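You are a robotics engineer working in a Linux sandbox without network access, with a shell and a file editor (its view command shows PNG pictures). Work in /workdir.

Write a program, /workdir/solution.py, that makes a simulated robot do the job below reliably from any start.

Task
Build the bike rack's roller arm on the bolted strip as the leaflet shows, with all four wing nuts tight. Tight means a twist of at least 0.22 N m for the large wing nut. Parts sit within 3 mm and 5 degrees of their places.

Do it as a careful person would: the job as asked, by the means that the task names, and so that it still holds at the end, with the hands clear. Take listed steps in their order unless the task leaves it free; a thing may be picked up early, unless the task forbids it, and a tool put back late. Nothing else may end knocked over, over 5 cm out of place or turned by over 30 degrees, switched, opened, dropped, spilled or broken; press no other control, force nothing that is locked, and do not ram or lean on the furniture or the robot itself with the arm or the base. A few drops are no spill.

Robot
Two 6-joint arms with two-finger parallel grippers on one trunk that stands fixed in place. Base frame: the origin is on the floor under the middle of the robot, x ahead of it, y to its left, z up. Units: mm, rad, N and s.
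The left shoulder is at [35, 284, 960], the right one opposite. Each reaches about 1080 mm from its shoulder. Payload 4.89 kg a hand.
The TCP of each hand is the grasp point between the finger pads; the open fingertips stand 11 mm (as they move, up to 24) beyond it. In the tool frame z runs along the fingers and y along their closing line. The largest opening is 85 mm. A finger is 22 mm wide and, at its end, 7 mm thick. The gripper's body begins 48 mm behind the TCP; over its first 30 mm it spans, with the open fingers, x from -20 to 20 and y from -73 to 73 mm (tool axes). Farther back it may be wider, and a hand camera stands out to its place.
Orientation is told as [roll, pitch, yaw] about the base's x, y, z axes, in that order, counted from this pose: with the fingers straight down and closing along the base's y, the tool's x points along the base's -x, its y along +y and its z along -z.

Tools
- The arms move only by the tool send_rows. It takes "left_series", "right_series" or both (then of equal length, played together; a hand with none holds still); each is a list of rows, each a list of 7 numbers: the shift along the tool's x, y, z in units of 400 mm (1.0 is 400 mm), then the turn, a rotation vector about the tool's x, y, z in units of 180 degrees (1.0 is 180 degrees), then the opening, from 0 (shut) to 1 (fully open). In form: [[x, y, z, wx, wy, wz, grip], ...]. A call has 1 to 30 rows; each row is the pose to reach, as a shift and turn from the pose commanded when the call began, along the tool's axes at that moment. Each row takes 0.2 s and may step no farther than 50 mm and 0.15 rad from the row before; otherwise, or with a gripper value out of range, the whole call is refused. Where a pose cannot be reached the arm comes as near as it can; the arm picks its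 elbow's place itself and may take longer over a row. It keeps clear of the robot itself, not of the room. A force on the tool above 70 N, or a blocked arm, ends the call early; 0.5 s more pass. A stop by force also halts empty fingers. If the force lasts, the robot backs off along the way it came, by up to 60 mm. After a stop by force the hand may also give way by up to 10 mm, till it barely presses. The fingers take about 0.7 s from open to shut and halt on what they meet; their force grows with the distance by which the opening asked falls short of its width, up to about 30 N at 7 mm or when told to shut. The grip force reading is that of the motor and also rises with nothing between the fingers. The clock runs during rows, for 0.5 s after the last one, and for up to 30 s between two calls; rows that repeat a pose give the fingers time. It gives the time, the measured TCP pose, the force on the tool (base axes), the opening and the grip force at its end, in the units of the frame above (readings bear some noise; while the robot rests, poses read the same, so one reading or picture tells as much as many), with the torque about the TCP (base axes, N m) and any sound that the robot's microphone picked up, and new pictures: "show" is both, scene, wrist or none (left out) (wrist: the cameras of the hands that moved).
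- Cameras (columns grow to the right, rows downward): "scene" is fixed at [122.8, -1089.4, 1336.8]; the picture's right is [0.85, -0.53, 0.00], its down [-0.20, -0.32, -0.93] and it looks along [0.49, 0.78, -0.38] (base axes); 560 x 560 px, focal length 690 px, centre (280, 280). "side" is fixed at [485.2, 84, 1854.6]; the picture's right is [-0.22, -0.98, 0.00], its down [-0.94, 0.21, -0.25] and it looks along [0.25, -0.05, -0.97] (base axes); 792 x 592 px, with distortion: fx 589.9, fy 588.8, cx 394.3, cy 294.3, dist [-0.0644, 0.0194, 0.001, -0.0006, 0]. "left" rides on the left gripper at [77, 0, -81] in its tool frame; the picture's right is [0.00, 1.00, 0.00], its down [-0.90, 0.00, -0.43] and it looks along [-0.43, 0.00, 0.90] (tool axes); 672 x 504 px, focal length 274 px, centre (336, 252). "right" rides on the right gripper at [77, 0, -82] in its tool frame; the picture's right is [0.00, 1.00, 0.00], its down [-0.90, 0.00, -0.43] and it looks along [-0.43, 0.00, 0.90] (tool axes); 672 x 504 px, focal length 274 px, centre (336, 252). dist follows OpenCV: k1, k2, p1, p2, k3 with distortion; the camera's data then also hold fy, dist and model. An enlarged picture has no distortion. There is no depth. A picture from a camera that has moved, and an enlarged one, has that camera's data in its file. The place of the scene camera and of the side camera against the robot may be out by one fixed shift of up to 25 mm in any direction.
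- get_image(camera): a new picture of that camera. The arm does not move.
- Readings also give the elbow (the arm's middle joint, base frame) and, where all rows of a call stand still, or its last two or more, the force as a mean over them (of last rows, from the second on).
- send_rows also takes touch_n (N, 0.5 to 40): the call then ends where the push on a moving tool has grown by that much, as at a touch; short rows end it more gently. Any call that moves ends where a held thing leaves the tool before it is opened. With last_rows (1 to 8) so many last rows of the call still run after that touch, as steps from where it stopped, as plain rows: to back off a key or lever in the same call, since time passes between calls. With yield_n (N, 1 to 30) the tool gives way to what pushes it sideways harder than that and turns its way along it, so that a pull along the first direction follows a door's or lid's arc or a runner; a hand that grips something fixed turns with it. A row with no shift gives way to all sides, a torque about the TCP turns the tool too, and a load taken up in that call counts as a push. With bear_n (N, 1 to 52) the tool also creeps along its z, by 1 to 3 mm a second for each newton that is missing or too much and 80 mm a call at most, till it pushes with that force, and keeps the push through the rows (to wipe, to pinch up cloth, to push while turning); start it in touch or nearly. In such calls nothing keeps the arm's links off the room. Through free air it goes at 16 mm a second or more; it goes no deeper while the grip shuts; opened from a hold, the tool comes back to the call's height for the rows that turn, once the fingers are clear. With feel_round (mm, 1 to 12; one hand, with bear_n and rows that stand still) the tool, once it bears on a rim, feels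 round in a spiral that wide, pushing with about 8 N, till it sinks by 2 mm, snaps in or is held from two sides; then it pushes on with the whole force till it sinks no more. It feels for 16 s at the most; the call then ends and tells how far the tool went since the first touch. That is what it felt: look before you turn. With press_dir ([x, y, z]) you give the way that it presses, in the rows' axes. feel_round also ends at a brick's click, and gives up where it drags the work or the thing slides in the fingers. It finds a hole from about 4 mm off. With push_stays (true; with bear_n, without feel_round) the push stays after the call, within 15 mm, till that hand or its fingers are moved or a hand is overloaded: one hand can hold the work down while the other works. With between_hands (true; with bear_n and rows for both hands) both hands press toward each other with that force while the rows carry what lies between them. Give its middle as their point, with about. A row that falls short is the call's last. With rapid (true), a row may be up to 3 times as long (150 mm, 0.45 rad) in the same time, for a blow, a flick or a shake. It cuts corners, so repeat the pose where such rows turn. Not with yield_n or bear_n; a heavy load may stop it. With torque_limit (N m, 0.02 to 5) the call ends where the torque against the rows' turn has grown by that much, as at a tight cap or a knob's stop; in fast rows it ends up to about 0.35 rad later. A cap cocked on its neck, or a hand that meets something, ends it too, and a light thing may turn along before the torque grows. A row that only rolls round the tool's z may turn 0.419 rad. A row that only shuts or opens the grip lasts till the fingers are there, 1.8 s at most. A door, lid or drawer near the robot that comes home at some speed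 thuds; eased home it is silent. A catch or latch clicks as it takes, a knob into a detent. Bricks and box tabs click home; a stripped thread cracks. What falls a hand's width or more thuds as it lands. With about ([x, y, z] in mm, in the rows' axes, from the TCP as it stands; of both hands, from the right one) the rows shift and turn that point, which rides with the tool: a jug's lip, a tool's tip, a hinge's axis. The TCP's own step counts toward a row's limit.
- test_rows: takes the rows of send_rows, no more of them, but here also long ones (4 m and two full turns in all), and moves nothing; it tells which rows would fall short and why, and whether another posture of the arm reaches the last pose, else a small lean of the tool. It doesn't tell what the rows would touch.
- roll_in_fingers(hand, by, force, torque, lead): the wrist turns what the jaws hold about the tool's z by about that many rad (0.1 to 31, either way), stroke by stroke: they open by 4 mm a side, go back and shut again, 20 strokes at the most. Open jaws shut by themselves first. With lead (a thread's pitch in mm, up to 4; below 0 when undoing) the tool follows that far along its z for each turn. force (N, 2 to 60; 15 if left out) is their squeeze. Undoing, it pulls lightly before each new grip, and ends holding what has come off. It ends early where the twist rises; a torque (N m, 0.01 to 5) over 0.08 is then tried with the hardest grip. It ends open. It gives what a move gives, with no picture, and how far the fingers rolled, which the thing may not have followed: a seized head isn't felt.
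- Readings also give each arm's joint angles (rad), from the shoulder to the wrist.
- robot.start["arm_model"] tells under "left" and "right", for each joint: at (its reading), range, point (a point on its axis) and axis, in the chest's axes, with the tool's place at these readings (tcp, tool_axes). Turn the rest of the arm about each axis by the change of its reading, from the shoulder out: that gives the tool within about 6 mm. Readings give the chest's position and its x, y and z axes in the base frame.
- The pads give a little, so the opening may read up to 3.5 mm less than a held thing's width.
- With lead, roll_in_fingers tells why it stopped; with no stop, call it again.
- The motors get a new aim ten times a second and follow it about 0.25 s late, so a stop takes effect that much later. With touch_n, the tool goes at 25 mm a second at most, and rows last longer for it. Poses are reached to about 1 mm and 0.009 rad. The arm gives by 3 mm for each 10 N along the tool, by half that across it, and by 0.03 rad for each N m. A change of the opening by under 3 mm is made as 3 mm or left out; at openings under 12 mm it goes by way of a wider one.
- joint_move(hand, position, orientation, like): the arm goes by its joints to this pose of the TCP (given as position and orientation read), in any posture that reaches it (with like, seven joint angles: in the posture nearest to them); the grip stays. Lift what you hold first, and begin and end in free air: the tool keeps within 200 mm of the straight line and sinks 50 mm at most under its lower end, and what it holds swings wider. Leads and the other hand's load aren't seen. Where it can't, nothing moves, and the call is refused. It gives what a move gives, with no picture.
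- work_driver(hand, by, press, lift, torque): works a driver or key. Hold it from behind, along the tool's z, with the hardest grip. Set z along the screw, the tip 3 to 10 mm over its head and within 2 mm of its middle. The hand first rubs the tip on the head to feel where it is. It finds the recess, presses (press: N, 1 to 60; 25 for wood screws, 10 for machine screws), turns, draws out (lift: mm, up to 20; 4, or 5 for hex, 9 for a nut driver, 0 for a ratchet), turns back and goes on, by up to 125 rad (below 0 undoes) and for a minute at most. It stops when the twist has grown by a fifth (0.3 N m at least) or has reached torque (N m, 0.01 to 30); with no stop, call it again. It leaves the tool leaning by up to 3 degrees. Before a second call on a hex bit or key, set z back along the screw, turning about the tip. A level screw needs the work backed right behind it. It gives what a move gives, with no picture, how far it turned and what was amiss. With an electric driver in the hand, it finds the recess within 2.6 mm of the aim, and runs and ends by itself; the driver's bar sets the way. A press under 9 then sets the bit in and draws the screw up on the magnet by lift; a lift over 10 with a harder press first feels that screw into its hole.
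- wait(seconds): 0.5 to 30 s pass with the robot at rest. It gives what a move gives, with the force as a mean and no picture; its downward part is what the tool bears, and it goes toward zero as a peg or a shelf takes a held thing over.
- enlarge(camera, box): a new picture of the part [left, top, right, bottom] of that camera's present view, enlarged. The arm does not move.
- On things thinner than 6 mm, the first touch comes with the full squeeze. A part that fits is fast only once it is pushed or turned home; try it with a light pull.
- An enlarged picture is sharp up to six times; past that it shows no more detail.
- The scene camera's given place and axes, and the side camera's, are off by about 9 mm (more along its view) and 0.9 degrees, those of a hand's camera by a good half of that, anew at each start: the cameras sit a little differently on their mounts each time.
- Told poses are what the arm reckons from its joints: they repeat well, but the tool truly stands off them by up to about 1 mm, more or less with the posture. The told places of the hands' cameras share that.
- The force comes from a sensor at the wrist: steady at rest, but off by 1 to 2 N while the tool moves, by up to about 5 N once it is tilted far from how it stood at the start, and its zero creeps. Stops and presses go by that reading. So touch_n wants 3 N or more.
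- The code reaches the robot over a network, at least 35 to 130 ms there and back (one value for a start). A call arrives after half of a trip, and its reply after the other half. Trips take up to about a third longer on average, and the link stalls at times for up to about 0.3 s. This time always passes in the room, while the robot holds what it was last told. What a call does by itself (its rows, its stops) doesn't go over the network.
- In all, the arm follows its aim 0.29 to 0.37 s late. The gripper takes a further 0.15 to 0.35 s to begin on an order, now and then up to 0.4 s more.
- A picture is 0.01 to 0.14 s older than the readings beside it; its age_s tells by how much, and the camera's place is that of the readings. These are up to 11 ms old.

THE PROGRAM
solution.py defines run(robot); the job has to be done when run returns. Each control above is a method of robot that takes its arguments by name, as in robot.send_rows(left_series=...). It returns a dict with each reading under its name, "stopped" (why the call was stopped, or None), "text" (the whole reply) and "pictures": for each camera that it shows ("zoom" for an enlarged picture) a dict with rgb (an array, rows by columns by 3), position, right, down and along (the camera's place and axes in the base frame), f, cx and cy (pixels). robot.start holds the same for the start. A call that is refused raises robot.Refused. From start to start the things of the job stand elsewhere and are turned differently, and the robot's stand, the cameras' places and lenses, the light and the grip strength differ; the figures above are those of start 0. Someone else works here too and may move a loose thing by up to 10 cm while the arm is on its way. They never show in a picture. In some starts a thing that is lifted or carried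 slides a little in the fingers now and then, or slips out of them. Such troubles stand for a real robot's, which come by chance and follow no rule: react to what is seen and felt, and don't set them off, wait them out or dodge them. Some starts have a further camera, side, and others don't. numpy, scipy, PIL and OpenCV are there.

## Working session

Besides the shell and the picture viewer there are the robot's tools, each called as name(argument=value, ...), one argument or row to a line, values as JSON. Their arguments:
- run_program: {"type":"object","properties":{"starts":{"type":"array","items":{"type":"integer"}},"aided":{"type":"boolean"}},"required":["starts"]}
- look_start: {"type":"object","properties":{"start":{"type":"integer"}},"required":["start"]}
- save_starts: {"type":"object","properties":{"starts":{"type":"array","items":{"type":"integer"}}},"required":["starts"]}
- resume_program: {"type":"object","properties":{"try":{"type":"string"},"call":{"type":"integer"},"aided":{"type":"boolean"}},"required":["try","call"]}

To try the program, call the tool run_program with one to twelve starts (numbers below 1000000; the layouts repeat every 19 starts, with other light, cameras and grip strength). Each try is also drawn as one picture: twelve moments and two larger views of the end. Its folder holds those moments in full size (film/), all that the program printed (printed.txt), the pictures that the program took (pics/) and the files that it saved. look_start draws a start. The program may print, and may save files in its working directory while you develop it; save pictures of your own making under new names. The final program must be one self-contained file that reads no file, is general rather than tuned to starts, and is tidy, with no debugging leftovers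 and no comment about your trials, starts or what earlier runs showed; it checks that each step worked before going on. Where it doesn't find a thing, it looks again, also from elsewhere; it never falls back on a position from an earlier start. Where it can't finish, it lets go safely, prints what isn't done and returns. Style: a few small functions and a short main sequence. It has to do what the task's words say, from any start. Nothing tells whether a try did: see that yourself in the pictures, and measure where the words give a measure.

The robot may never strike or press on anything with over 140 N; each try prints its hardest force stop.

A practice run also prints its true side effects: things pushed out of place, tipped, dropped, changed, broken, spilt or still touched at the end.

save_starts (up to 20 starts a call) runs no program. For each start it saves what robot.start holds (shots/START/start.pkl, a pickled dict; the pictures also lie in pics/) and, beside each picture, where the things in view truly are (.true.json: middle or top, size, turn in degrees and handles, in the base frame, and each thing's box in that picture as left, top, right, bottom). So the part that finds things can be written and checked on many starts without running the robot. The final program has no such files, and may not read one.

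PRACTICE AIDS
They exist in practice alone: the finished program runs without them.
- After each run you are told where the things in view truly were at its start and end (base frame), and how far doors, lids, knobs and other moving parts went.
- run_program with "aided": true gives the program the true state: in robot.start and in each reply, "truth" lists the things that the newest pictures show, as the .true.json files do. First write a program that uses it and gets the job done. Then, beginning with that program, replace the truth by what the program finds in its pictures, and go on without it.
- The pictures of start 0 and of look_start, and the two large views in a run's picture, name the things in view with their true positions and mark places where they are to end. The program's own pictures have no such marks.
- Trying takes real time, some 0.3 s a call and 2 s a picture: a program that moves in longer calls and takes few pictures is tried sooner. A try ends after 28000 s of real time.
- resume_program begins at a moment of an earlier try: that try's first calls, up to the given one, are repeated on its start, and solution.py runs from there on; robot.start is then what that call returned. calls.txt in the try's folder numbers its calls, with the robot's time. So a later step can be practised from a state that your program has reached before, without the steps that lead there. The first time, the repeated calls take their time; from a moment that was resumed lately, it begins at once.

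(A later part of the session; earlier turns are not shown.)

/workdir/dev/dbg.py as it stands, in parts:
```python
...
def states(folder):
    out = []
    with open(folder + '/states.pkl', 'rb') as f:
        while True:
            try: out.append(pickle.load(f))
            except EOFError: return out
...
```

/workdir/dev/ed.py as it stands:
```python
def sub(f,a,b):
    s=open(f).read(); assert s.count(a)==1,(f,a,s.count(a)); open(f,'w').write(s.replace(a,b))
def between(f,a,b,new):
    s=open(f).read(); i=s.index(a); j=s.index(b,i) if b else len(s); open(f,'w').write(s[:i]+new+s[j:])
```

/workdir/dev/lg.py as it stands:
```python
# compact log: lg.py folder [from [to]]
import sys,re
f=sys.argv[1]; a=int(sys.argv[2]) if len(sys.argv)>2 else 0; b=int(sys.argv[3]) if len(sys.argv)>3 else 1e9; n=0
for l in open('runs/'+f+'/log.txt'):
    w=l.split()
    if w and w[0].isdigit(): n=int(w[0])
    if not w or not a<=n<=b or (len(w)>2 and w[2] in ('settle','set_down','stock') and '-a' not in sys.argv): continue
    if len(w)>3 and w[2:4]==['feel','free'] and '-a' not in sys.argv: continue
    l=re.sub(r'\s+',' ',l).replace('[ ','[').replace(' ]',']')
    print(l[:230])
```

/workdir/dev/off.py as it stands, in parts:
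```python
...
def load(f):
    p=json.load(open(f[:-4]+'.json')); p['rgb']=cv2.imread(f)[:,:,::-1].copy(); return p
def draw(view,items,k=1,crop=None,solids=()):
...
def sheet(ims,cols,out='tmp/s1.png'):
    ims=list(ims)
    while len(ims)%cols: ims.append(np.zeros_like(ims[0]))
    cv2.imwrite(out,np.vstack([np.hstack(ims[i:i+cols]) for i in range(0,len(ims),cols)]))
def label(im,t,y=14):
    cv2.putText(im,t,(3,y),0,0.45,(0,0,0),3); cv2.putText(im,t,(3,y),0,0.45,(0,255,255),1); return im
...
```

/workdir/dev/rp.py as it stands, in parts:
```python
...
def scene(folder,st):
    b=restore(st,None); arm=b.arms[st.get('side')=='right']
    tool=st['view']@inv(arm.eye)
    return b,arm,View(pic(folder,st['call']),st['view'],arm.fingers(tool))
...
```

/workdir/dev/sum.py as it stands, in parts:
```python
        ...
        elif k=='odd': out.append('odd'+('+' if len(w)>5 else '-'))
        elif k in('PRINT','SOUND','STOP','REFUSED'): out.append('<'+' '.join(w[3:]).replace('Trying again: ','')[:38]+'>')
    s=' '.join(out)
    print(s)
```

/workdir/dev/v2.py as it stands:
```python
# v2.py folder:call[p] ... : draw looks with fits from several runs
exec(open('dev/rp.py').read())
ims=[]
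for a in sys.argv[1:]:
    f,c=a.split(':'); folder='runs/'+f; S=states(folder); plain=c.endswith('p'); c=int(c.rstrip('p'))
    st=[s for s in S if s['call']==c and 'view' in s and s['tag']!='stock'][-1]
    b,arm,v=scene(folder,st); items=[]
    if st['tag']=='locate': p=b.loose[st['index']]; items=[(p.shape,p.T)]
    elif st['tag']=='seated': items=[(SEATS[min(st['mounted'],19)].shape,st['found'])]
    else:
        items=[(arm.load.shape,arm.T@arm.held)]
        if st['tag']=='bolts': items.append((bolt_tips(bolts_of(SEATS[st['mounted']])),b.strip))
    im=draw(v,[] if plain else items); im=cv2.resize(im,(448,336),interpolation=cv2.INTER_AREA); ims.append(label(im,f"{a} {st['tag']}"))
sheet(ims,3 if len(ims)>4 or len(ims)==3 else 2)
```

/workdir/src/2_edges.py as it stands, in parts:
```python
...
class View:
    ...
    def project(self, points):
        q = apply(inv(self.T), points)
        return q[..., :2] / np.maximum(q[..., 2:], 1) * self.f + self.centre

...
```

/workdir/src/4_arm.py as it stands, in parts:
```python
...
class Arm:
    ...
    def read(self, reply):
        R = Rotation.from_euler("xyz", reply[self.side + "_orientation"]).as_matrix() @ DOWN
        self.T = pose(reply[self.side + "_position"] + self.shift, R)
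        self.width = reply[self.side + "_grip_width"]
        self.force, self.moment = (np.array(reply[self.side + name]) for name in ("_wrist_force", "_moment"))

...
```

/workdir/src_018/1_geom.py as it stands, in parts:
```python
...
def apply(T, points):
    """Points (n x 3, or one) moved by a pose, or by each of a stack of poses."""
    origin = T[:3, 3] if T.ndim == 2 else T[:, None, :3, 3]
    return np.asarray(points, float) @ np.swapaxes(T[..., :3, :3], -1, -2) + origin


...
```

```bash
cd /workdir; python3 dev/lg.py 021_start97 345 525 | awk '/roll 8 |roll [3-7] /{c++; if(c%8!=1) next} {print}' | cut -c1-150; grep -h "seat 20 try" runs/021_start{95,96,97,98,99,104}/log.txt | sed 's/.*try//' | paste - - - -
```

```text
 345 721.7 locate nut 7 0.73 d[-0.1 -0.1 -0.2] a[0.1 1.6 -1.4] at [-149.8 -402.6 8.2] r19 e0 
 349 727.3 feel touch left [-0.1 0.2 2.1] F [-0.3 0.3 0.4] 
 350 729.0 shut 40.00 F [-0.9 0.2 2.6] 
 350 729.0 picked True w 40.00 of 39.80 
 352 734.6 hold True tight 0.61 broad 0.60 d[-0.8 0.1 -0.2] a[-1.1 -1.2 0.9] w 40.00 
 353 739.4 feel touch left [0.3 -0.3 4.5] F [2.6 -5.2 3.3] 
 356 742.4 locate nut 20 0.69 d[3.7 -5.2 0.2] a[0.1 0.3 -0.3] at [-102. -205.6 11.2] r0 e90 
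 356 742.4 pick nut right cost 37 tilt 0 twist 38 open 30 grasp 0 
 359 750.6 locate nut 26 0.71 d[-0.8 0.2 -0.1] a[-0. -1.3 0.] at [-102.8 -205.3 11.2] r-1 e89 
 361 754.9 locate nut 7 0.71 d[0.3 0.5 -0.7] a[-0.3 0.8 0.3] at [-102.5 -204.8 10.5] r-0 e90 
 364 758.8 shut 16.80 F [0.1 0. -0.7] 
 364 758.8 picked True w 16.80 of 16.50 
 367 768.0 hold False tight 0.43 broad 0.50 d[-4.7 -1.5 4.9] a[-1.2 -0.9 1.1] w 16.80 
 367 768.0 bolts 0.79 d[-0.3 -0.1 -0.1] a[0. -0. 0.7] total d[-1.2 0.1 -0.2] a[0. -0. 0.4] 
 369 770.0 hold True tight 0.50 broad 0.54 d[0. -0.3 0.1] a[-1. -0.5 -0.2] w 16.80 
 369 770.0 bolts 0.81 d[-0.1 -0.3 0.] a[-0. -0. -0.5] total d[-1.3 -0.3 -0.2] a[0. -0. -0.1] 
 375 780.8 roll 313 - tw -160.9 [3.3 45.5 143.3] F [-2. -0.1 4.] M 0.03 w 15.60 
 375 780.8 started held [-4.3 -1.3 33.4] tilt 2.82 
 381 792.7 roll 178 - tw -159.9 [0.2 45.3 137.] F [0.4 0.3 -0.1] M 0.02 w 15.60 
 383 800.2 roll 180 - tw -160.3 [0.2 45.1 136.3] F [-0.2 -0.1 -0.8] M 0.03 w 15.60 
 385 807.2 roll 180 - tw -159.7 [-0. 45.3 135.7] F [0.1 -0.4 -0.2] M 0.02 w 15.60 
 387 814.4 roll 180 - tw -159.7 [-0.2 45.1 135.2] F [0.1 -0.1 -0.4] M 0.03 w 15.60 
 389 821.2 roll 180 - tw -160.0 [0.1 45.2 134.8] F [0. -0.2 -0.4] M 0.03 w 15.60 
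 391 828.8 roll 180 STOPPED tw -129.6 [-0. 45.2 133.8] F [-0.1 0.2 -0.6] M -0.09 w 15.60 
 392 829.9 roll 8 - tw -136.8 [-0. 45.2 133.8] F [0. 0.1 -0.7] M 0.06 w 15.60 
 401 843.7 roll 8 - tw -20.9 [-0. 45.2 133.9] F [0.1 -0.1 -0.3] M 0.06 w 15.60 
 409 852.5 roll 8 - tw -84.9 [-0. 45.3 133.7] F [-0.1 -0.2 -0.6] M 0.11 w 15.60 
 417 861.5 roll 8 - tw -148.5 [0.1 45.2 133.6] F [0.2 0. -0.4] M 0.14 w 15.60 
 426 875.0 roll 8 - tw -33.1 [0.3 44.6 133.8] F [0.5 -1. -0.6] M 0.07 w 15.60 
 433 882.8 tighten False by -40.6 calls 42 M 0.12 zero -0.04 
 434 884.7 roll 71 - tw -159.9 [0.1 44.8 133.8] F [-0.2 0.2 -0.8] M 0.06 w 15.60 
 436 891.0 roll 180 STOPPED tw -35.4 [0.3 44.9 133.9] F [0.1 0.1 -0.2] M -0.04 w 15.60 
 437 892.2 roll 8 - tw -43.3 [0.2 44.9 133.9] F [-0.2 -0.1 -0.6] M 0.03 w 15.60 
 445 901.0 roll 8 - tw -107.1 [0.2 44.9 133.7] F [-0.1 0.3 -0.9] M 0.09 w 15.60 
 454 914.6 roll 8 - tw 8.9 [0.2 44.9 133.9] F [0. 0.3 -0.6] M 0.04 w 15.60 
 462 923.5 roll 8 - tw -55.2 [0.2 45. 133.7] F [-0.1 0.4 -0.5] M 0.12 w 15.60 
 470 932.4 roll 8 - tw -119.0 [0.3 45.1 133.7] F [-0.2 -0.3 -0.8] M 0.12 w 15.60 
 478 944.7 tighten False by -40.2 calls 42 M 0.02 zero -0.04 
 479 946.1 roll 165 STOPPED tw -40.5 [0.4 44.9 133.9] F [0.4 -0.3 -0.2] M -0.06 w 15.60 
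 480 947.2 roll 8 - tw -48.0 [0.4 44.8 133.8] F [-0.1 0.2 -0.8] M 0.04 w 15.60 
 488 956.1 roll 8 - tw -112.0 [0.2 44.7 133.7] F [0.4 0.2 -0.7] M 0.07 w 15.60 
 497 969.3 roll 8 - tw 4.1 [0.1 45. 134.] F [-1. 0.6 -0.4] M 0.03 w 15.60 
 505 978.1 roll 8 - tw -59.9 [0.1 45.3 133.9] F [-0.2 0.4 -0.4] M 0.10 w 15.60 
 513 987.0 roll 8 - tw -123.8 [0.5 45.4 133.8] F [0.3 0.8 -0.4] M 0.21 w 16.10 
 521 999.9 tighten False by -41.1 calls 42 M 0.20 zero -0.04 
 522 1000.8 roll 161 STOPPED tw -3.1 [-0.4 44.5 133.7] F [-1.2 0.2 -0.9] M -0.36 w 16.10 
 523 1001.9 roll 8 - tw -8.9 [-0. 44.7 133.7] F [0.3 0.2 -0.7] M 0.18 w 16.10 
 524 1003.0 tighten True by 13.1 calls 2 M 0.69 zero -0.04 
 525 1004.8 === seat 17 nut [-45. 110.] cpu 59 14:25:21 
 525 1004.8 pick nut right cost 185 tilt 0 twist -142 open 50 grasp pinch40 relay 
 [  2.6  44.6 136.7]	 [  1.7 -44.9 136.7]	 [  6.5 140.9 135.7]	 [  -0.1 -140.6  137.4]
 [  0.   45.3 134.7]	 [ -0.3 -44.9 136.8]	 [ -0.1 141.  136.6]	 [  -0.4 -141.8  136.6]
 [  0.2  45.2 134.2]	 [  0.2 -44.5 137.1]	 [  0.8 142.  136.6]	 [   0.1 -140.7  137.8]
 [ -1.3  45.  137.6]	 [  0.3 -46.1 137. ]	 [ -2.  141.5 137.2]	 [   0.3 -141.5  137. ]
 [ -1.1  45.2 137. ]	 [ -0.5 -45.1 137.3]	 [  0.2 142.1 137. ]	 [   0.2 -141.4  137.1]
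 [  1.2  45.1 135.5]	 [  1.4 -45.5 135.9]	 [  2.7 141.2 135.6]	 [   0.2 -141.8  135. ]
```

```bash
cd /workdir; grep -h "hold False\|started" runs/021_start96/log.txt; cat > dev/v4.py <<'E'
# v4.py folder:call ... : hold looks, plain and with before/after fits
exec(open('dev/rp.py').read())
ims=[]
for a in sys.argv[1:]:
    f,c=a.split(':'); folder='runs/'+f; st=[s for s in states(folder) if s['call']==int(c) and s['tag']=='hold'][-1]
    b,arm,v=scene(folder,st); sh=arm.load.shape
    uv=v.project(apply(arm.T@st['before'],sh.points)); c0=(uv.min(0)+uv.max(0))/2; r=(uv.max(0)-uv.min(0)).max()*0.7
    for items in ([],[(sh,arm.T@st['before'])],[(sh,arm.T@arm.held)]):
        im=draw(v,items,2); ims.append(label(cv2.resize(cv2.getRectSubPix(im,(int(4*r),int(4*r)),tuple(map(float,2*c0))),(360,360),interpolation=cv2.INTER_AREA),a))
sheet(ims,3)
E
grep -h "hold" runs/021_start97/log.txt | tail -4;  OMP_NUM_THREADS=1 python3 dev/v4.py 021_start97:367 021_start96:$(grep "hold False" runs/021_start96/log.txt | awk '{print $1}' | head -1) 021_start97:$(grep "hold" runs/021_start97/log.txt | awk '{print $1}' | tail -1)
```

```text
 301  636.9   hold False tight 0.40 broad 0.61 d[-2.7  0.8  3.4] a[ 2.8 -1.1 -4.5] w 16.80
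 309  650.0   started held [-2.9  0.1 30.3] tilt 3.37
 429  878.6   started held [ 0.4 -0.1 28.4] tilt 2.67
 507 1062.1   started held [ 0.8 -0.1 27.4] tilt 1.51
 611 1296.0   started held [-0.  -0.1 28.2] tilt 2.55
 629 1253.1   hold True tight 0.71 broad 0.73 d[-0.3  0.  -0.1] a[-0.1  1.4  0.3] w 16.80
 686 1387.9   hold True tight 0.65 broad 0.68 d[ 0.6 -0.1  0. ] a[ 0.3 -0.2 -0.1] w 10.80
 700 1418.1   hold True tight 0.54 broad 0.61 d[-0.8 -0.1  0.1] a[ 1.3  0.3 -1.6] w 40.00
 713 1447.7   hold True tight 0.71 broad 0.75 d[0.  0.1 0.5] a[ 0.3  1.2 -0.2] w 16.80
```

View /workdir/tmp/s1.png

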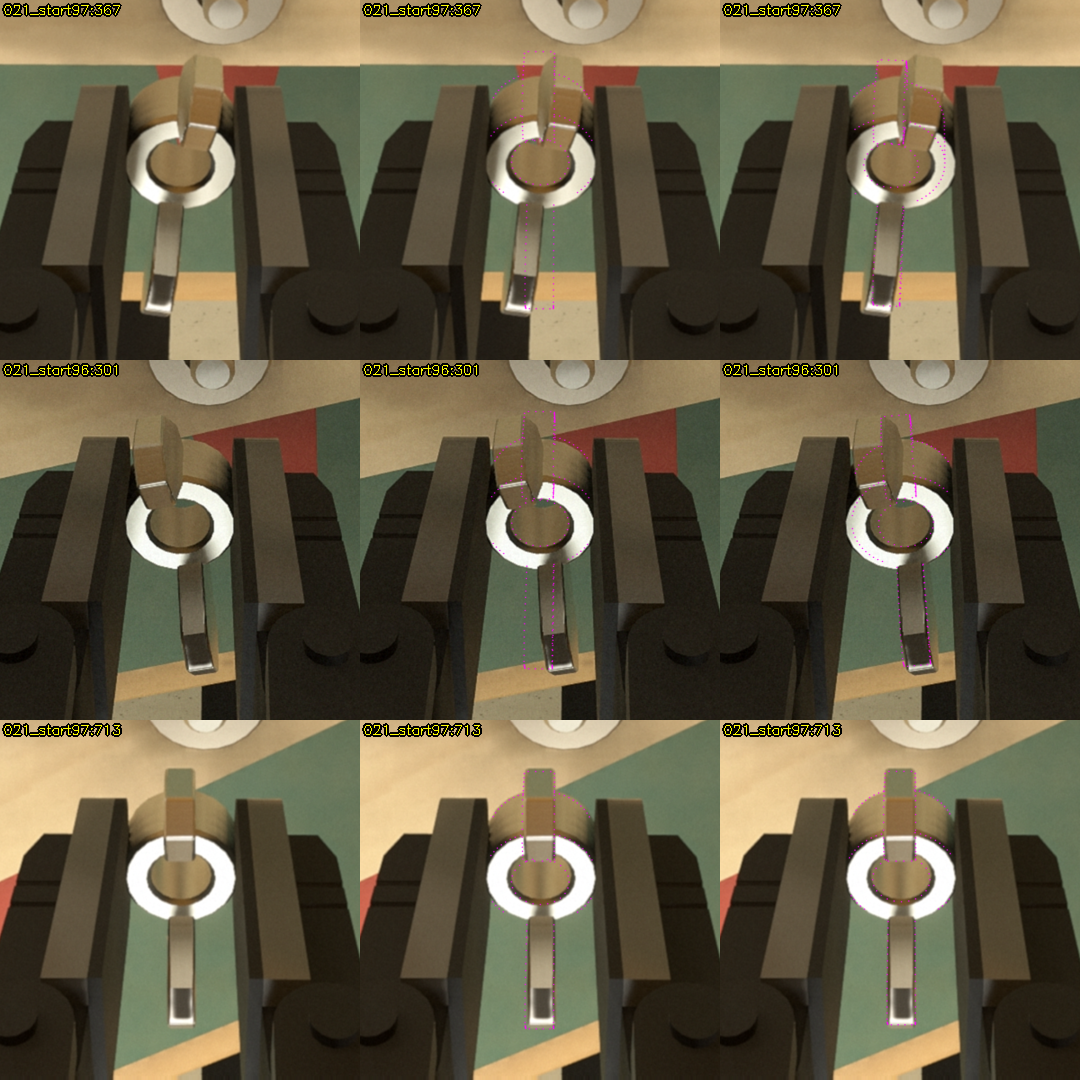

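```bash
cd /workdir; cat >> dev/sum.py <<'E'
E
python3 - <<'E'
exec(open('/workdir/dev/ed.py').read())
sub('/workdir/dev/sum.py',"""        elif k in('PRINT','SOUND','STOP','REFUSED'): out.append('<'+' '.join(w[3:]).replace('Trying again: ','')[:38]+'>')""",
"""        elif k in('PRINT','SOUND','STOP','REFUSED'):
            t=' '.join(w[3:]).replace('Trying again: ','').replace('heard: ','').replace('the ','').replace('is not where it was','gone').replace('fingers missed','missed').replace('[ ','[')
            if not t.startswith(('dropped','thud')) and not (k=='PRINT' and t.startswith('stopped')): out.append('<'+t[:38]+f'#{w[0]}>')""")
E
python3 dev/sum.py runs/021_start5136 runs/021_start5145 | cut -c1-900
```

```text
runs/021_start5136 * * 
0fl@14/17 Rflt1 l.73 l.78 w-1.6 <DROP flange [-57. 333. 138.]#22> * Lflt1 l.77 l.80 w-0.8 h.73 b.90 s.81 
1fl@44/103 Rflt2 l.77 l.77 w-0.4 <DROP flange [-4. -110. 149.]#53> * Lflt2 l.79 l.80 w-0.4 h.80 b.80 s.86 
2ro@73/171 Rrot1 l.66 l.73 w-1.3 <DROP roller [19. 147. 167.]#83> * odd+ Lrot1 l.58 l.61 w-1.3 h.74 b.81 s.65 
3ro@106/249 Lrot46 l.52 replan Lrot59 l.76 replan Rrot42 l.26 <roller gone.#117> * odd- * Lrot61 l.55 l.55 w+0.3 h.75 b.85 s.70 
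4fl@146/347 Lflt2 l.77 l.79 w+0.0 <DROP flange [21. 120. 142.]#153> * odd- * Rflt0 l.49 replan Lflt1 l.61 l.60 w+0.0 h.73 b.91 s.84 
5fl@186/435 Rflt1 l.53 l.64 w-0.8 h.62! b.89 h.83 b.84 s.89 
6sp@205/474 Rspt0 l.90 l.84 w-0.1 h.82 b.88 s.85 
7sp@221/505 Rspt1 l.89 l.86 w-0.1 <DROP spacer [70. -405. 161.]#228> * Rspt0 l.89 l.85 w-0.1 h.80 b.84 s.79 
8fo@249/557 Lfot0 l.71 l.75 w+0.1 h.69 b.73 s.45 
9sp@265/595 Rspt1 l.85 l.83 w-0.1 <DROP spacer [76. -307. 160.]#273> * Rspt0 l.86 l.83 w-0.1 h.82 b.90 s.90 
10sp@293/652 Rspt0 l.88 l.89 w-0.1 h.80 b.88 s.88 
11co@308/682 Lcot3 l.97 l.84 w+0.0 h.81 b.63 s.88 
12wa@324/717 Rwat0 l.79 l.86 w-1.2 <DROP washer [9. 149. 138.]#333> * odd+ Rwat15 l.65 l.77 w-1.2 h.76 b.83 s.69 
13wa@356/789 Rwat0 l.71 l.86 w+0.0 <DROP washer [5. 38. 139.]#364> * Rwat15 l.70 l.72 w-1.2 h.79 b.80 T11.5 T11.1 T3.5 s.67 
14wa@388/860 Rwat15 l.92 l.91 <missed washer.#396> * odd+ Rwat30 l.96 replan Rwat15 l.80 l.80 <missed washer.#415> * odd+ Rwat30 l.95 l.97 <missed washer.#429> * Rwat30 l.98 l.97 <missed washer.#443> * Rwat30 l.89 replan Rwat15 l.81 l.86 <missed washer.#463> * odd+ Rwat30 l.97 replan Rwat30 l.98 l.98 <missed washer.#481> * Rwat0 l.76 l.86 w-1.2 <DROP washer [-26. 235. 147.]#496> * Rwat0 l.78 l.86 w-0.8 h.87 b.87 s.79 
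15wa@516/1195 Rwat15 l.00 <washer gone.#519> * odd+ Lwat66 <stopped in row 3 (left hand): force on#528> <stopped in row 11 (left hand): force o#529> Lwat66 <stopped in row 7 (left hand): force on#531> <stopped in row 5 (left hand): force on#532> Lwat71 <stopped in row 10 (left hand): force o#534> <stopped in row 9 (left hand): force on#535> Lwat66 <stopped in row 7 (left hand): force on#537> <stopped in row 7 (left hand): force on#538> Lwat71 <stopped in row 10 (left hand): force o#540> <stopped in row 9 (left hand): force on#541> Lwat66 <stopped in row 6 (left hand): force on#543> <stopped in row 8 (left hand): arm was #544> Lwat71 <stopped in row 7 (left hand): force on#546> <stopped in row 6 (left hand): arm was #547> Lwat66 <stopped in row 6 (left hand): arm was #549> <stopped in row 4 (left hand): arm was #550> Lwat71 <stopped in row 12 (left hand): force o#552> <FAILED no washer co
16nu@552/1306 Rnut0R40 l.76r18e-0 replan Lnut14R40L l.71r-18e1 l.76 T2.9 w+0.2 h.56 T4.4 l.72r1e89 Lnut1 l.76r-1e89 l.75 w+0.3 h.66 b.75 T1.6 
17nu@602/1422 Rnut14R40L l.77r18e-1 l.73 T2.8 w+0.2 h.57 T4.3 l.74r0e90 Rnut0 l.73r-1e89 l.73 w+0.7 <DROP nut [-80. -108. 156.]#628> * Rnut15R40L l.76r18e-0 l.73 T3.2 w+0.2 h.52! h.65 l.71r0e89 Rnut1 l.74r-1e89 l.79 w+0.3 h.73 b.71 T1.7 
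18nu@674/1582 Rnut14R40L l.80r-18e1 l.73 T3.4 w+0.2 <DROP nut [70. 0. 76.]#687> * Rnut13R40L l.78r19e1 l.80 T2.9 w+0.2 h.74 T4.8 l.82r19e1 Rnut31R l.00r0e-31 <nut gone.#711> * Rnut24R l.00r1e-31 <nut gone.#721> * Rnut11R40L l.78r18e1 l.78 T1.9 w+0.2 h.66 T5. l.70r-0e89 Rnut1 l.73r1e89 l.76 w+0.3 h.73 b.71 
19nu@769/1789 Rnut38R l.33r1e-31 <nut gone.#772> * Rnut31R l.00r1e-31 <nut gone.#782> * Rnut38R l.78r0e-31 l.78 w-0.1 <DROP nut [-65. -157. 151.]#797> * odd- * odd- * odd- * odd- * odd+ Lnut0R40L l.92r7e-24 l.86 <missed nut.#835> * <no nut can be taken.#842> * * Lnut0R40 l.85r18e-1 replan Rnut14R40L l.90r17e-3 replan <no nut can be taken.#862> <FAILED no nut could be put on#862> <The roller arm is built and its wing n#862> END
runs/021_start5145 * * 
0fl@14/19 Lnut12R40 l.73r-1e0 l.71 w+0.3 h.56 T3.4 l.65r0e90 Lnut0R l.65r-1e89 l.67 w+0.2 <DROP nut [-65. -104. 156.]#41> * odd- * Lnut0R l.67r1e89 l.68 w+0.2 h.67 T3.1 l.66r1e89 Rnut1R l.74r1e89 l.75 w+0.2 h.74 T3.8 l.68r1e89 Lflt0 l.68 l.72 w-1.7 h.75 b.85 s.78 
1fl@99/241 Lflt2 l.68 l.73 w-0.7 h.77 b.79 T48. T48.1 T48.1 T48.2 T48.1 T48.2 T48.1 T48. T48.2 T48.2 s.79 
2ro@124/288 Rrot1 l.66 l.70 w-0.2 <DROP roller [-38. 94. 176.]#134> * Rrot1 l.68 l.70 w+0.2 h.67 b.79 T3. s.60 
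3ro@158/363 Rrot1 l.71 l.72 w+0.2 <DROP roller [-18. -31. 175.]#166> * Rrot60 l.46 l.55 w+0.2 h.80 b.78 s.72 
4fl@189/423 Lflt0 l.71 l.78 w-1.7 <DROP flange [23. 171. 147.]#198> * odd- * Lflt2 l.70 l.76 w+0.0 h.79 b.72 s.78 
5fl@223/483 Lflt1 l.59 l.66 w+0.0 <DROP flange [-7. -169. 142.]#231> * Lflt1 l.63 l.73 w-0.7 h.75 b.83 s.83 
6sp@256/554 Rspt0 l.07 <spacer gone.#261> * Rspt0 l.85 l.85 w-0.3 <DROP spacer [81. -279. 161.]#273> * Rspt1 l.88 l.85 w-0.3 h.81 b.77 s.77 
7sp@294/621 Rspt1 l.86 l.80 w-0.3 <DROP spacer [-16. -48. 161.]#301> * Rspt1 l.84 l.82 w-0.3 h.78 b.79 s.76 
8fo@322/669 Lfot0 l.72 l.77 w+0.2 h.77 b.66 s.55 
9sp@338/707 Rspt1 l.86 l.82 w-0.3 <DROP spacer [97. -350. 161.]#346> * Rspt1 l.85 l.80 w-0.3 h.80 b.81 T1.6 s.84 
10sp@366/762 Rspt2 l.82 l.78 w+0.1 h.77 b.79 s.76 
11co@381/791 Lcot8 l.95 l.84 w+0.4 h.80 b.59 T5.8 s.84 
12wa@398/827 Rwat0 l.68 l.83 w-0.5 <DROP washer [0. -290. 149.]#407> * Rwat0 l.75 l.82 w-0.9 h.79 b.76 s.78 
13wa@428/879 Rwat0 l.71 l.81 w-0.5 <DROP washer [2. -299. 150.]#436> * Rwat0 l.82 l.79 w-0.9 h.78 b.84 s.78 
14wa@457/927 Rwat1 l.74 l.85 <stopped in row 2 (right hand): held th#464> <missed washer.#465> * Rwat0 l.73 l.84 <stopped in row 2 (right hand): held th#476> <missed washer.#477> * Rwat0 l.93 l.82 <missed washer.#490> * Rwat0 l.77 l.80 <missed washer.#503> * Rwat0 l.72 l.80 <missed washer.#516> * Rwat1 l.74 l.85 <missed washer.#529> * Rwat15 l.67 l.81 <missed washer.#542> * Rwat1 l.89 l.84 <missed washer.#555> * Rwat15 l.84 l.80 <missed washer.#567> * Rwat30 l.98 l.97 <missed washer.#579> <FAILED no washer could be put on#579> 
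15wa@579/1191 Rwat15 l.81 l.90 <missed washer.#587> * Rwat0 l.76 l.80 w+0.1 <DROP washer [5. -149. 138.]#601> * Rwat0 l.92 l.81 <missed washer.#614> * Rwat15 l.81 l.91 <missed washer.#628> * Rwat0 l.88 l.81 w-1.2 <washer left fingers.#642> * Rwat0 l.90 l.83 w-1.2 <washer left fingers.#654> * odd+ Rwat0 l.67 l.73 <missed washer.#666> * Rwat0 l.64 l.80 <missed washer.#678> * Lwat0 l.79 l.73 w-1.6 h.66 b.73 s.55 
16nu@701/1435 Rnut14R40L l.73r18e1 l.75 T2.1 w+0.3 <DROP nut [-135. -370. 153.]#713> * odd- * odd- * odd- * odd- * Rnut19R40L l.71r18e-0 l.67 T2.4 w+0.3 h.51 T4. l.64r0e89 Rnut1 l.72r-1e89 l.70 w+0.2 h.73 b.75 T2.3 
17nu@781/1612 Lnut31R l.58r-1e88 replan Rnut15R40L l.69r19e1 l.72 T3. w+0.3 h.60 T4.8 l.67r0e89 Lnut1 l.67r1e89 l.70 w+0.2 <DROP nut [-66. -215. 156.]#815> * odd- * odd- * Lnut0 l.67r-1e89 l.69 w+0.2 h.69 b.60 T2.3 
18nu@861/1813 Lnut30R l.60r-1e88 l.61 w+0.2 h.63 T3.5 l.75r1e89 Lnut1 l.63r1e89 l.65 w+0.2 <DROP nut [-118. 73. 155.]#884> * odd+ * odd- * odd- * Lnut28R l.78r-1e-27 l.83 w-0.5 h.62 T4.7 l.81r-19e-1 Rnut15R40L l.75r-18e-0 l.74 T2.3 w+0.3 h.54 T4.6 l.69r0e89 Rnut1 l.72r-1e89 l.70 w+0.2 h.72 b.58 
19nu@962/2063 Rnut20R l.77r-18e-2 l.84 w-0.5 h.65 T5.7 l.80r18e-0 Rnut14R40L l.72r17e-0 l.71 w+0.3 h.52 T4. l.68r-0e89 Lnut1 l.71r-1e89 l.68 w+0.2 <DROP nut [-62. -225. 156.]#1001> * odd- * Lnut3 l.68r-1e89 l.72 w+0.8 h.64 b.66 <The roller arm is built and its wing n#1042> END
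```

```bash
cd /workdir; python3 dev/lg.py 021_start5145 457 505 | cut -c1-220; python3 dev/lg.py 021_start5145 628 700 | cut -c1-200;  python3 dev/lg.py 021_start5136 388 432 | cut -c1-200
```

```text
 457 926.9 seated 0 0.78 d[0.1 -0.1 -0.1] a[-0. -0. 0.] 
 457 926.9 === seat 14 washer [-45. 107.] cpu 78 13:55:33 
 457 926.9 pick washer right cost 85 tilt 1 twist 6 open 38 grasp 5 
 460 933.1 locate washer 26 0.74 d[-0.3 -0. 0.2] a[-0.4 -0.4 0.7] at [29.6 -330. 1.3] r-0 e90 
 462 937.6 locate washer 7 0.85 d[0.2 0.2 -0.2] a[0.2 -0.1 1.5] at [29.7 -329.8 1.1] r0 e90 
 464 940.3 STOP stopped in row 2 (right hand): the held thing left the tool; the commanded pose is now the measured one [0.3 -0.7 3.] 
 464 940.3 shut 0.00 F [0.3 -0.7 3.] 
 465 941.9 PRINT Trying again: the fingers missed the washer. 
 470 945.8 pick washer right cost 84 tilt 0 twist 6 open 38 grasp 5 
 473 959.1 locate washer 26 0.73 d[-0.5 -0.1 0.2] a[-0.1 -0. 0.2] at [30.3 -313.4 1.2] r-0 e90 
 475 963.6 locate washer 7 0.84 d[0.4 0.3 -0.1] a[0.2 -0.3 0.4] at [30.7 -313.1 1.1] r0 e90 
 476 965.6 STOP stopped in row 2 (right hand): the held thing left the tool; the commanded pose is now the measured one [0.7 -0.1 1.6] 
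 476 965.6 shut 0.00 F [0.7 -0.1 1.6] 
 477 967.4 PRINT Trying again: the fingers missed the washer. 
 482 971.3 pick washer right cost 101 tilt 0 twist 78 open 34 grasp 5 
 485 985.2 locate washer 26 0.93 d[-0.5 -0.2 0.] a[-0.2 -0. -0.7] at [-9.2 -261.5 1.2] r-0 e90 
 487 989.7 locate washer 7 0.82 d[0.2 0.2 0.1] a[0.2 -0.1 -1.] at [-9. -261.3 1.3] r-0 e90 
 489 992.9 shut 0.00 F [-0.6 -0.5 4.9] 
 490 995.1 PRINT Trying again: the fingers missed the washer. 
 495 1000.7 pick washer right cost 122 tilt 0 twist -73 open 34 grasp 5 
 498 1012.8 locate washer 26 0.77 d[-0.6 -0.2 0.1] a[0.5 -0.2 0.1] at [-8.3 -262. 1.2] r0 e90 
 500 1017.3 locate washer 7 0.80 d[-0. -0.1 -0.] a[-0.3 -0.1 -1.7] at [-8.4 -262.1 1.1] r0 e90 
 502 1020.3 shut 0.00 F [0.8 0. 5.1] 
 503 1022.5 PRINT Trying again: the fingers missed the washer. 
 628 1299.8 PRINT Trying again: the fingers missed the washer. 
 634 1307.5 pick washer right cost 476 tilt 0 twist 55 open 30 grasp 5 
 637 1317.0 locate washer 26 0.88 d[-0.6 -0. -0.1] a[-0.3 -0.2 1.5] at [-3.6 -260.4 1.] r-0 e90 
 639 1321.4 locate washer 7 0.81 d[0.2 0.2 0.2] a[0.3 -0.1 1.4] at [-3.4 -260.2 1.2] r-0 e90 
 641 1324.2 shut 22.80 F [0.9 0.2 1.4] 
 641 1324.2 picked True w 22.80 of 24 
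 642 1325.6 PRINT Trying again: the washer left the fingers. 
 647 1329.8 pick washer right cost 101 tilt 0 twist 61 open 34 grasp 5 
 650 1340.4 locate washer 26 0.90 d[-1. 0.3 0.1] a[-0.2 -0.2 0.1] at [-11.6 -255.2 1.2] r-0 e90 
 652 1344.9 locate washer 7 0.83 d[0.2 0.2 0.1] a[0.3 -0.1 -0.4] at [-11.3 -255. 1.3] r0 e90 
 653 1346.6 shut 22.80 F [0.2 0.4 1.8] 
 653 1346.6 picked True w 22.80 of 24 
 654 1350.7 PRINT Trying again: the washer left the fingers. 
 659 1353.5 odd 0.5s washer (np.float64(0.74), array([1., -141., 108.]), 0) 
 659 1353.5 pick washer right cost 81 tilt 0 twist 4 open 38 grasp 5 
 662 1362.7 locate washer 26 0.67 d[0.1 0.3 0.6] a[-9.3 -2. -0.1] at [0.8 -140.6 109.] r-9 e81 
 664 1365.4 locate washer 7 0.73 d[-0.5 -0.3 0.7] a[0.4 0.2 0.3] at [0.4 -141. 109.7] r-9 e81 
 665 1367.3 shut 13.60 F [-1. -8.8 7.7] 
 666 1369.5 PRINT Trying again: the fingers missed the washer. 
 671 1372.8 pick washer right cost 117 tilt 0 twist -25 open 34 grasp 5 
 674 1383.1 locate washer 26 0.64 d[-0.7 -0.3 2.1] a[-5.1 -6.2 -0.4] at [-1.2 -141.2 110.5] r-5 e82 
 676 1385.9 locate washer 7 0.80 d[0.6 0.2 -0.4] a[-5.3 3.7 0.1] at [-0.6 -141. 110.1] r-10 e79 
 677 1387.6 shut 13.90 F [0.8 -7. 3.3] 
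 678 1390.0 PRINT Trying again: the fingers missed the washer. 
 683 1393.1 pick washer left cost 137 tilt 0 twist -11 open 34 grasp 5 
 687 1412.0 locate washer 26 0.79 d[2.2 0.4 1.] a[-10.1 -3.2 0.1] at [3.2 -140.5 109.5] r-10 e79 
 689 1414.8 locate washer 7 0.73 d[-0.3 0.1 0.6] a[0.4 0.3 0.3] at [2.9 -140.4 110.1] r-10 e80 
 691 1417.8 shut 22.40 F [0.2 -0.6 1.3] 
 691 1417.8 picked True w 22.40 of 24 
 694 1425.6 hold True tight 0.66 broad 0.64 d[0.1 0.1 -0.1] a[0.1 -1. 0.] w 22.40 
 694 1425.6 bolts 0.73 d[4. 0.7 -0.3] a[0. -0. 0.2] total d[2.6 0.9 -0.3] a[0. -0. 0.1] 
 388 859.8 seated 0 0.67 d[0.4 0.4 0.1] a[-0. -0. 0.] 
 388 859.8 === seat 14 washer [-45. 107.] cpu 76 13:52:47 
 388 859.8 pick washer right cost 108 tilt 15 twist 14 open 34 grasp 7 
 391 868.3 locate washer 26 0.92 d[-0.4 0.5 -0.1] a[-0.1 0.1 0.7] at [8.5 156.2 108.7] r-0 e90 
 393 871.1 locate washer 7 0.91 d[0.1 0.2 -0.] a[0. -0. 1.1] at [8.6 156.3 108.7] r-0 e90 
 395 874.5 shut 0.00 F [1.3 -0.9 4.6] 
 396 876.4 PRINT Trying again: the fingers missed the washer. 
 402 888.0 odd 0.8s washer (np.float64(0.64), array([234., 508., -2.]), 53) 
 402 888.0 pick washer right cost 138 tilt 30 twist -147 open 38 grasp 9 
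 406 906.9 locate washer 26 0.96 d[-9.3 5.7 0.1] a[-0. -0.1 0.1] at [-0.7 162. 108.8] r-0 e90 
 406 906.9 picked False w 38.00 of 24 
 406 906.9 pick washer right cost 115 tilt 15 twist 56 open 38 grasp 7 
 410 923.8 locate washer 26 0.80 d[0.5 0.3 -0.1] a[-0.1 0. -0.6] at [-0.2 162.4 108.7] r-0 e90 
 412 926.7 locate washer 7 0.80 d[-0.1 -0.2 0.1] a[-0. -0.1 0.7] at [-0.3 162.2 108.8] r-0 e90 
 414 929.8 shut 0.00 F [-0.3 0.1 3.4] 
 415 931.6 PRINT Trying again: the fingers missed the washer. 
 421 943.0 odd 0.8s washer (np.float64(0.62), array([229., 519., -0.]), 90) 
 421 943.0 pick washer right cost 156 tilt 30 twist -113 open 38 grasp 9 
 425 961.9 locate washer 26 0.95 d[0.1 -1.5 -0.1] a[-0.1 0.1 0.3] at [-0.2 160.7 108.7] r-0 e90 
 427 964.6 locate washer 7 0.97 d[0.3 -0. -0.] a[0. 0. 0.2] at [0.1 160.6 108.6] r-0 e90 
 428 966.8 shut 0.00 F [-1.6 -0.4 2.9] 
 429 968.4 PRINT Trying again: the fingers missed the washer. 
```

```bash
cd /workdir; OMP_NUM_THREADS=1 python3 dev/v2.py $(for c in $(grep "locate washer 7" runs/021_start5145/log.txt | awk '$1>457{print $1}' | sed -n '1p;2p;3p;7p;10p;11p'); do echo 021_start5145:$c; done) $(for c in $(grep "locate washer 7" runs/021_start5136/log.txt | awk '$1>388{print $1}' | head -3); do echo 021_start5136:$c; done)
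```

```text
(no output)
```

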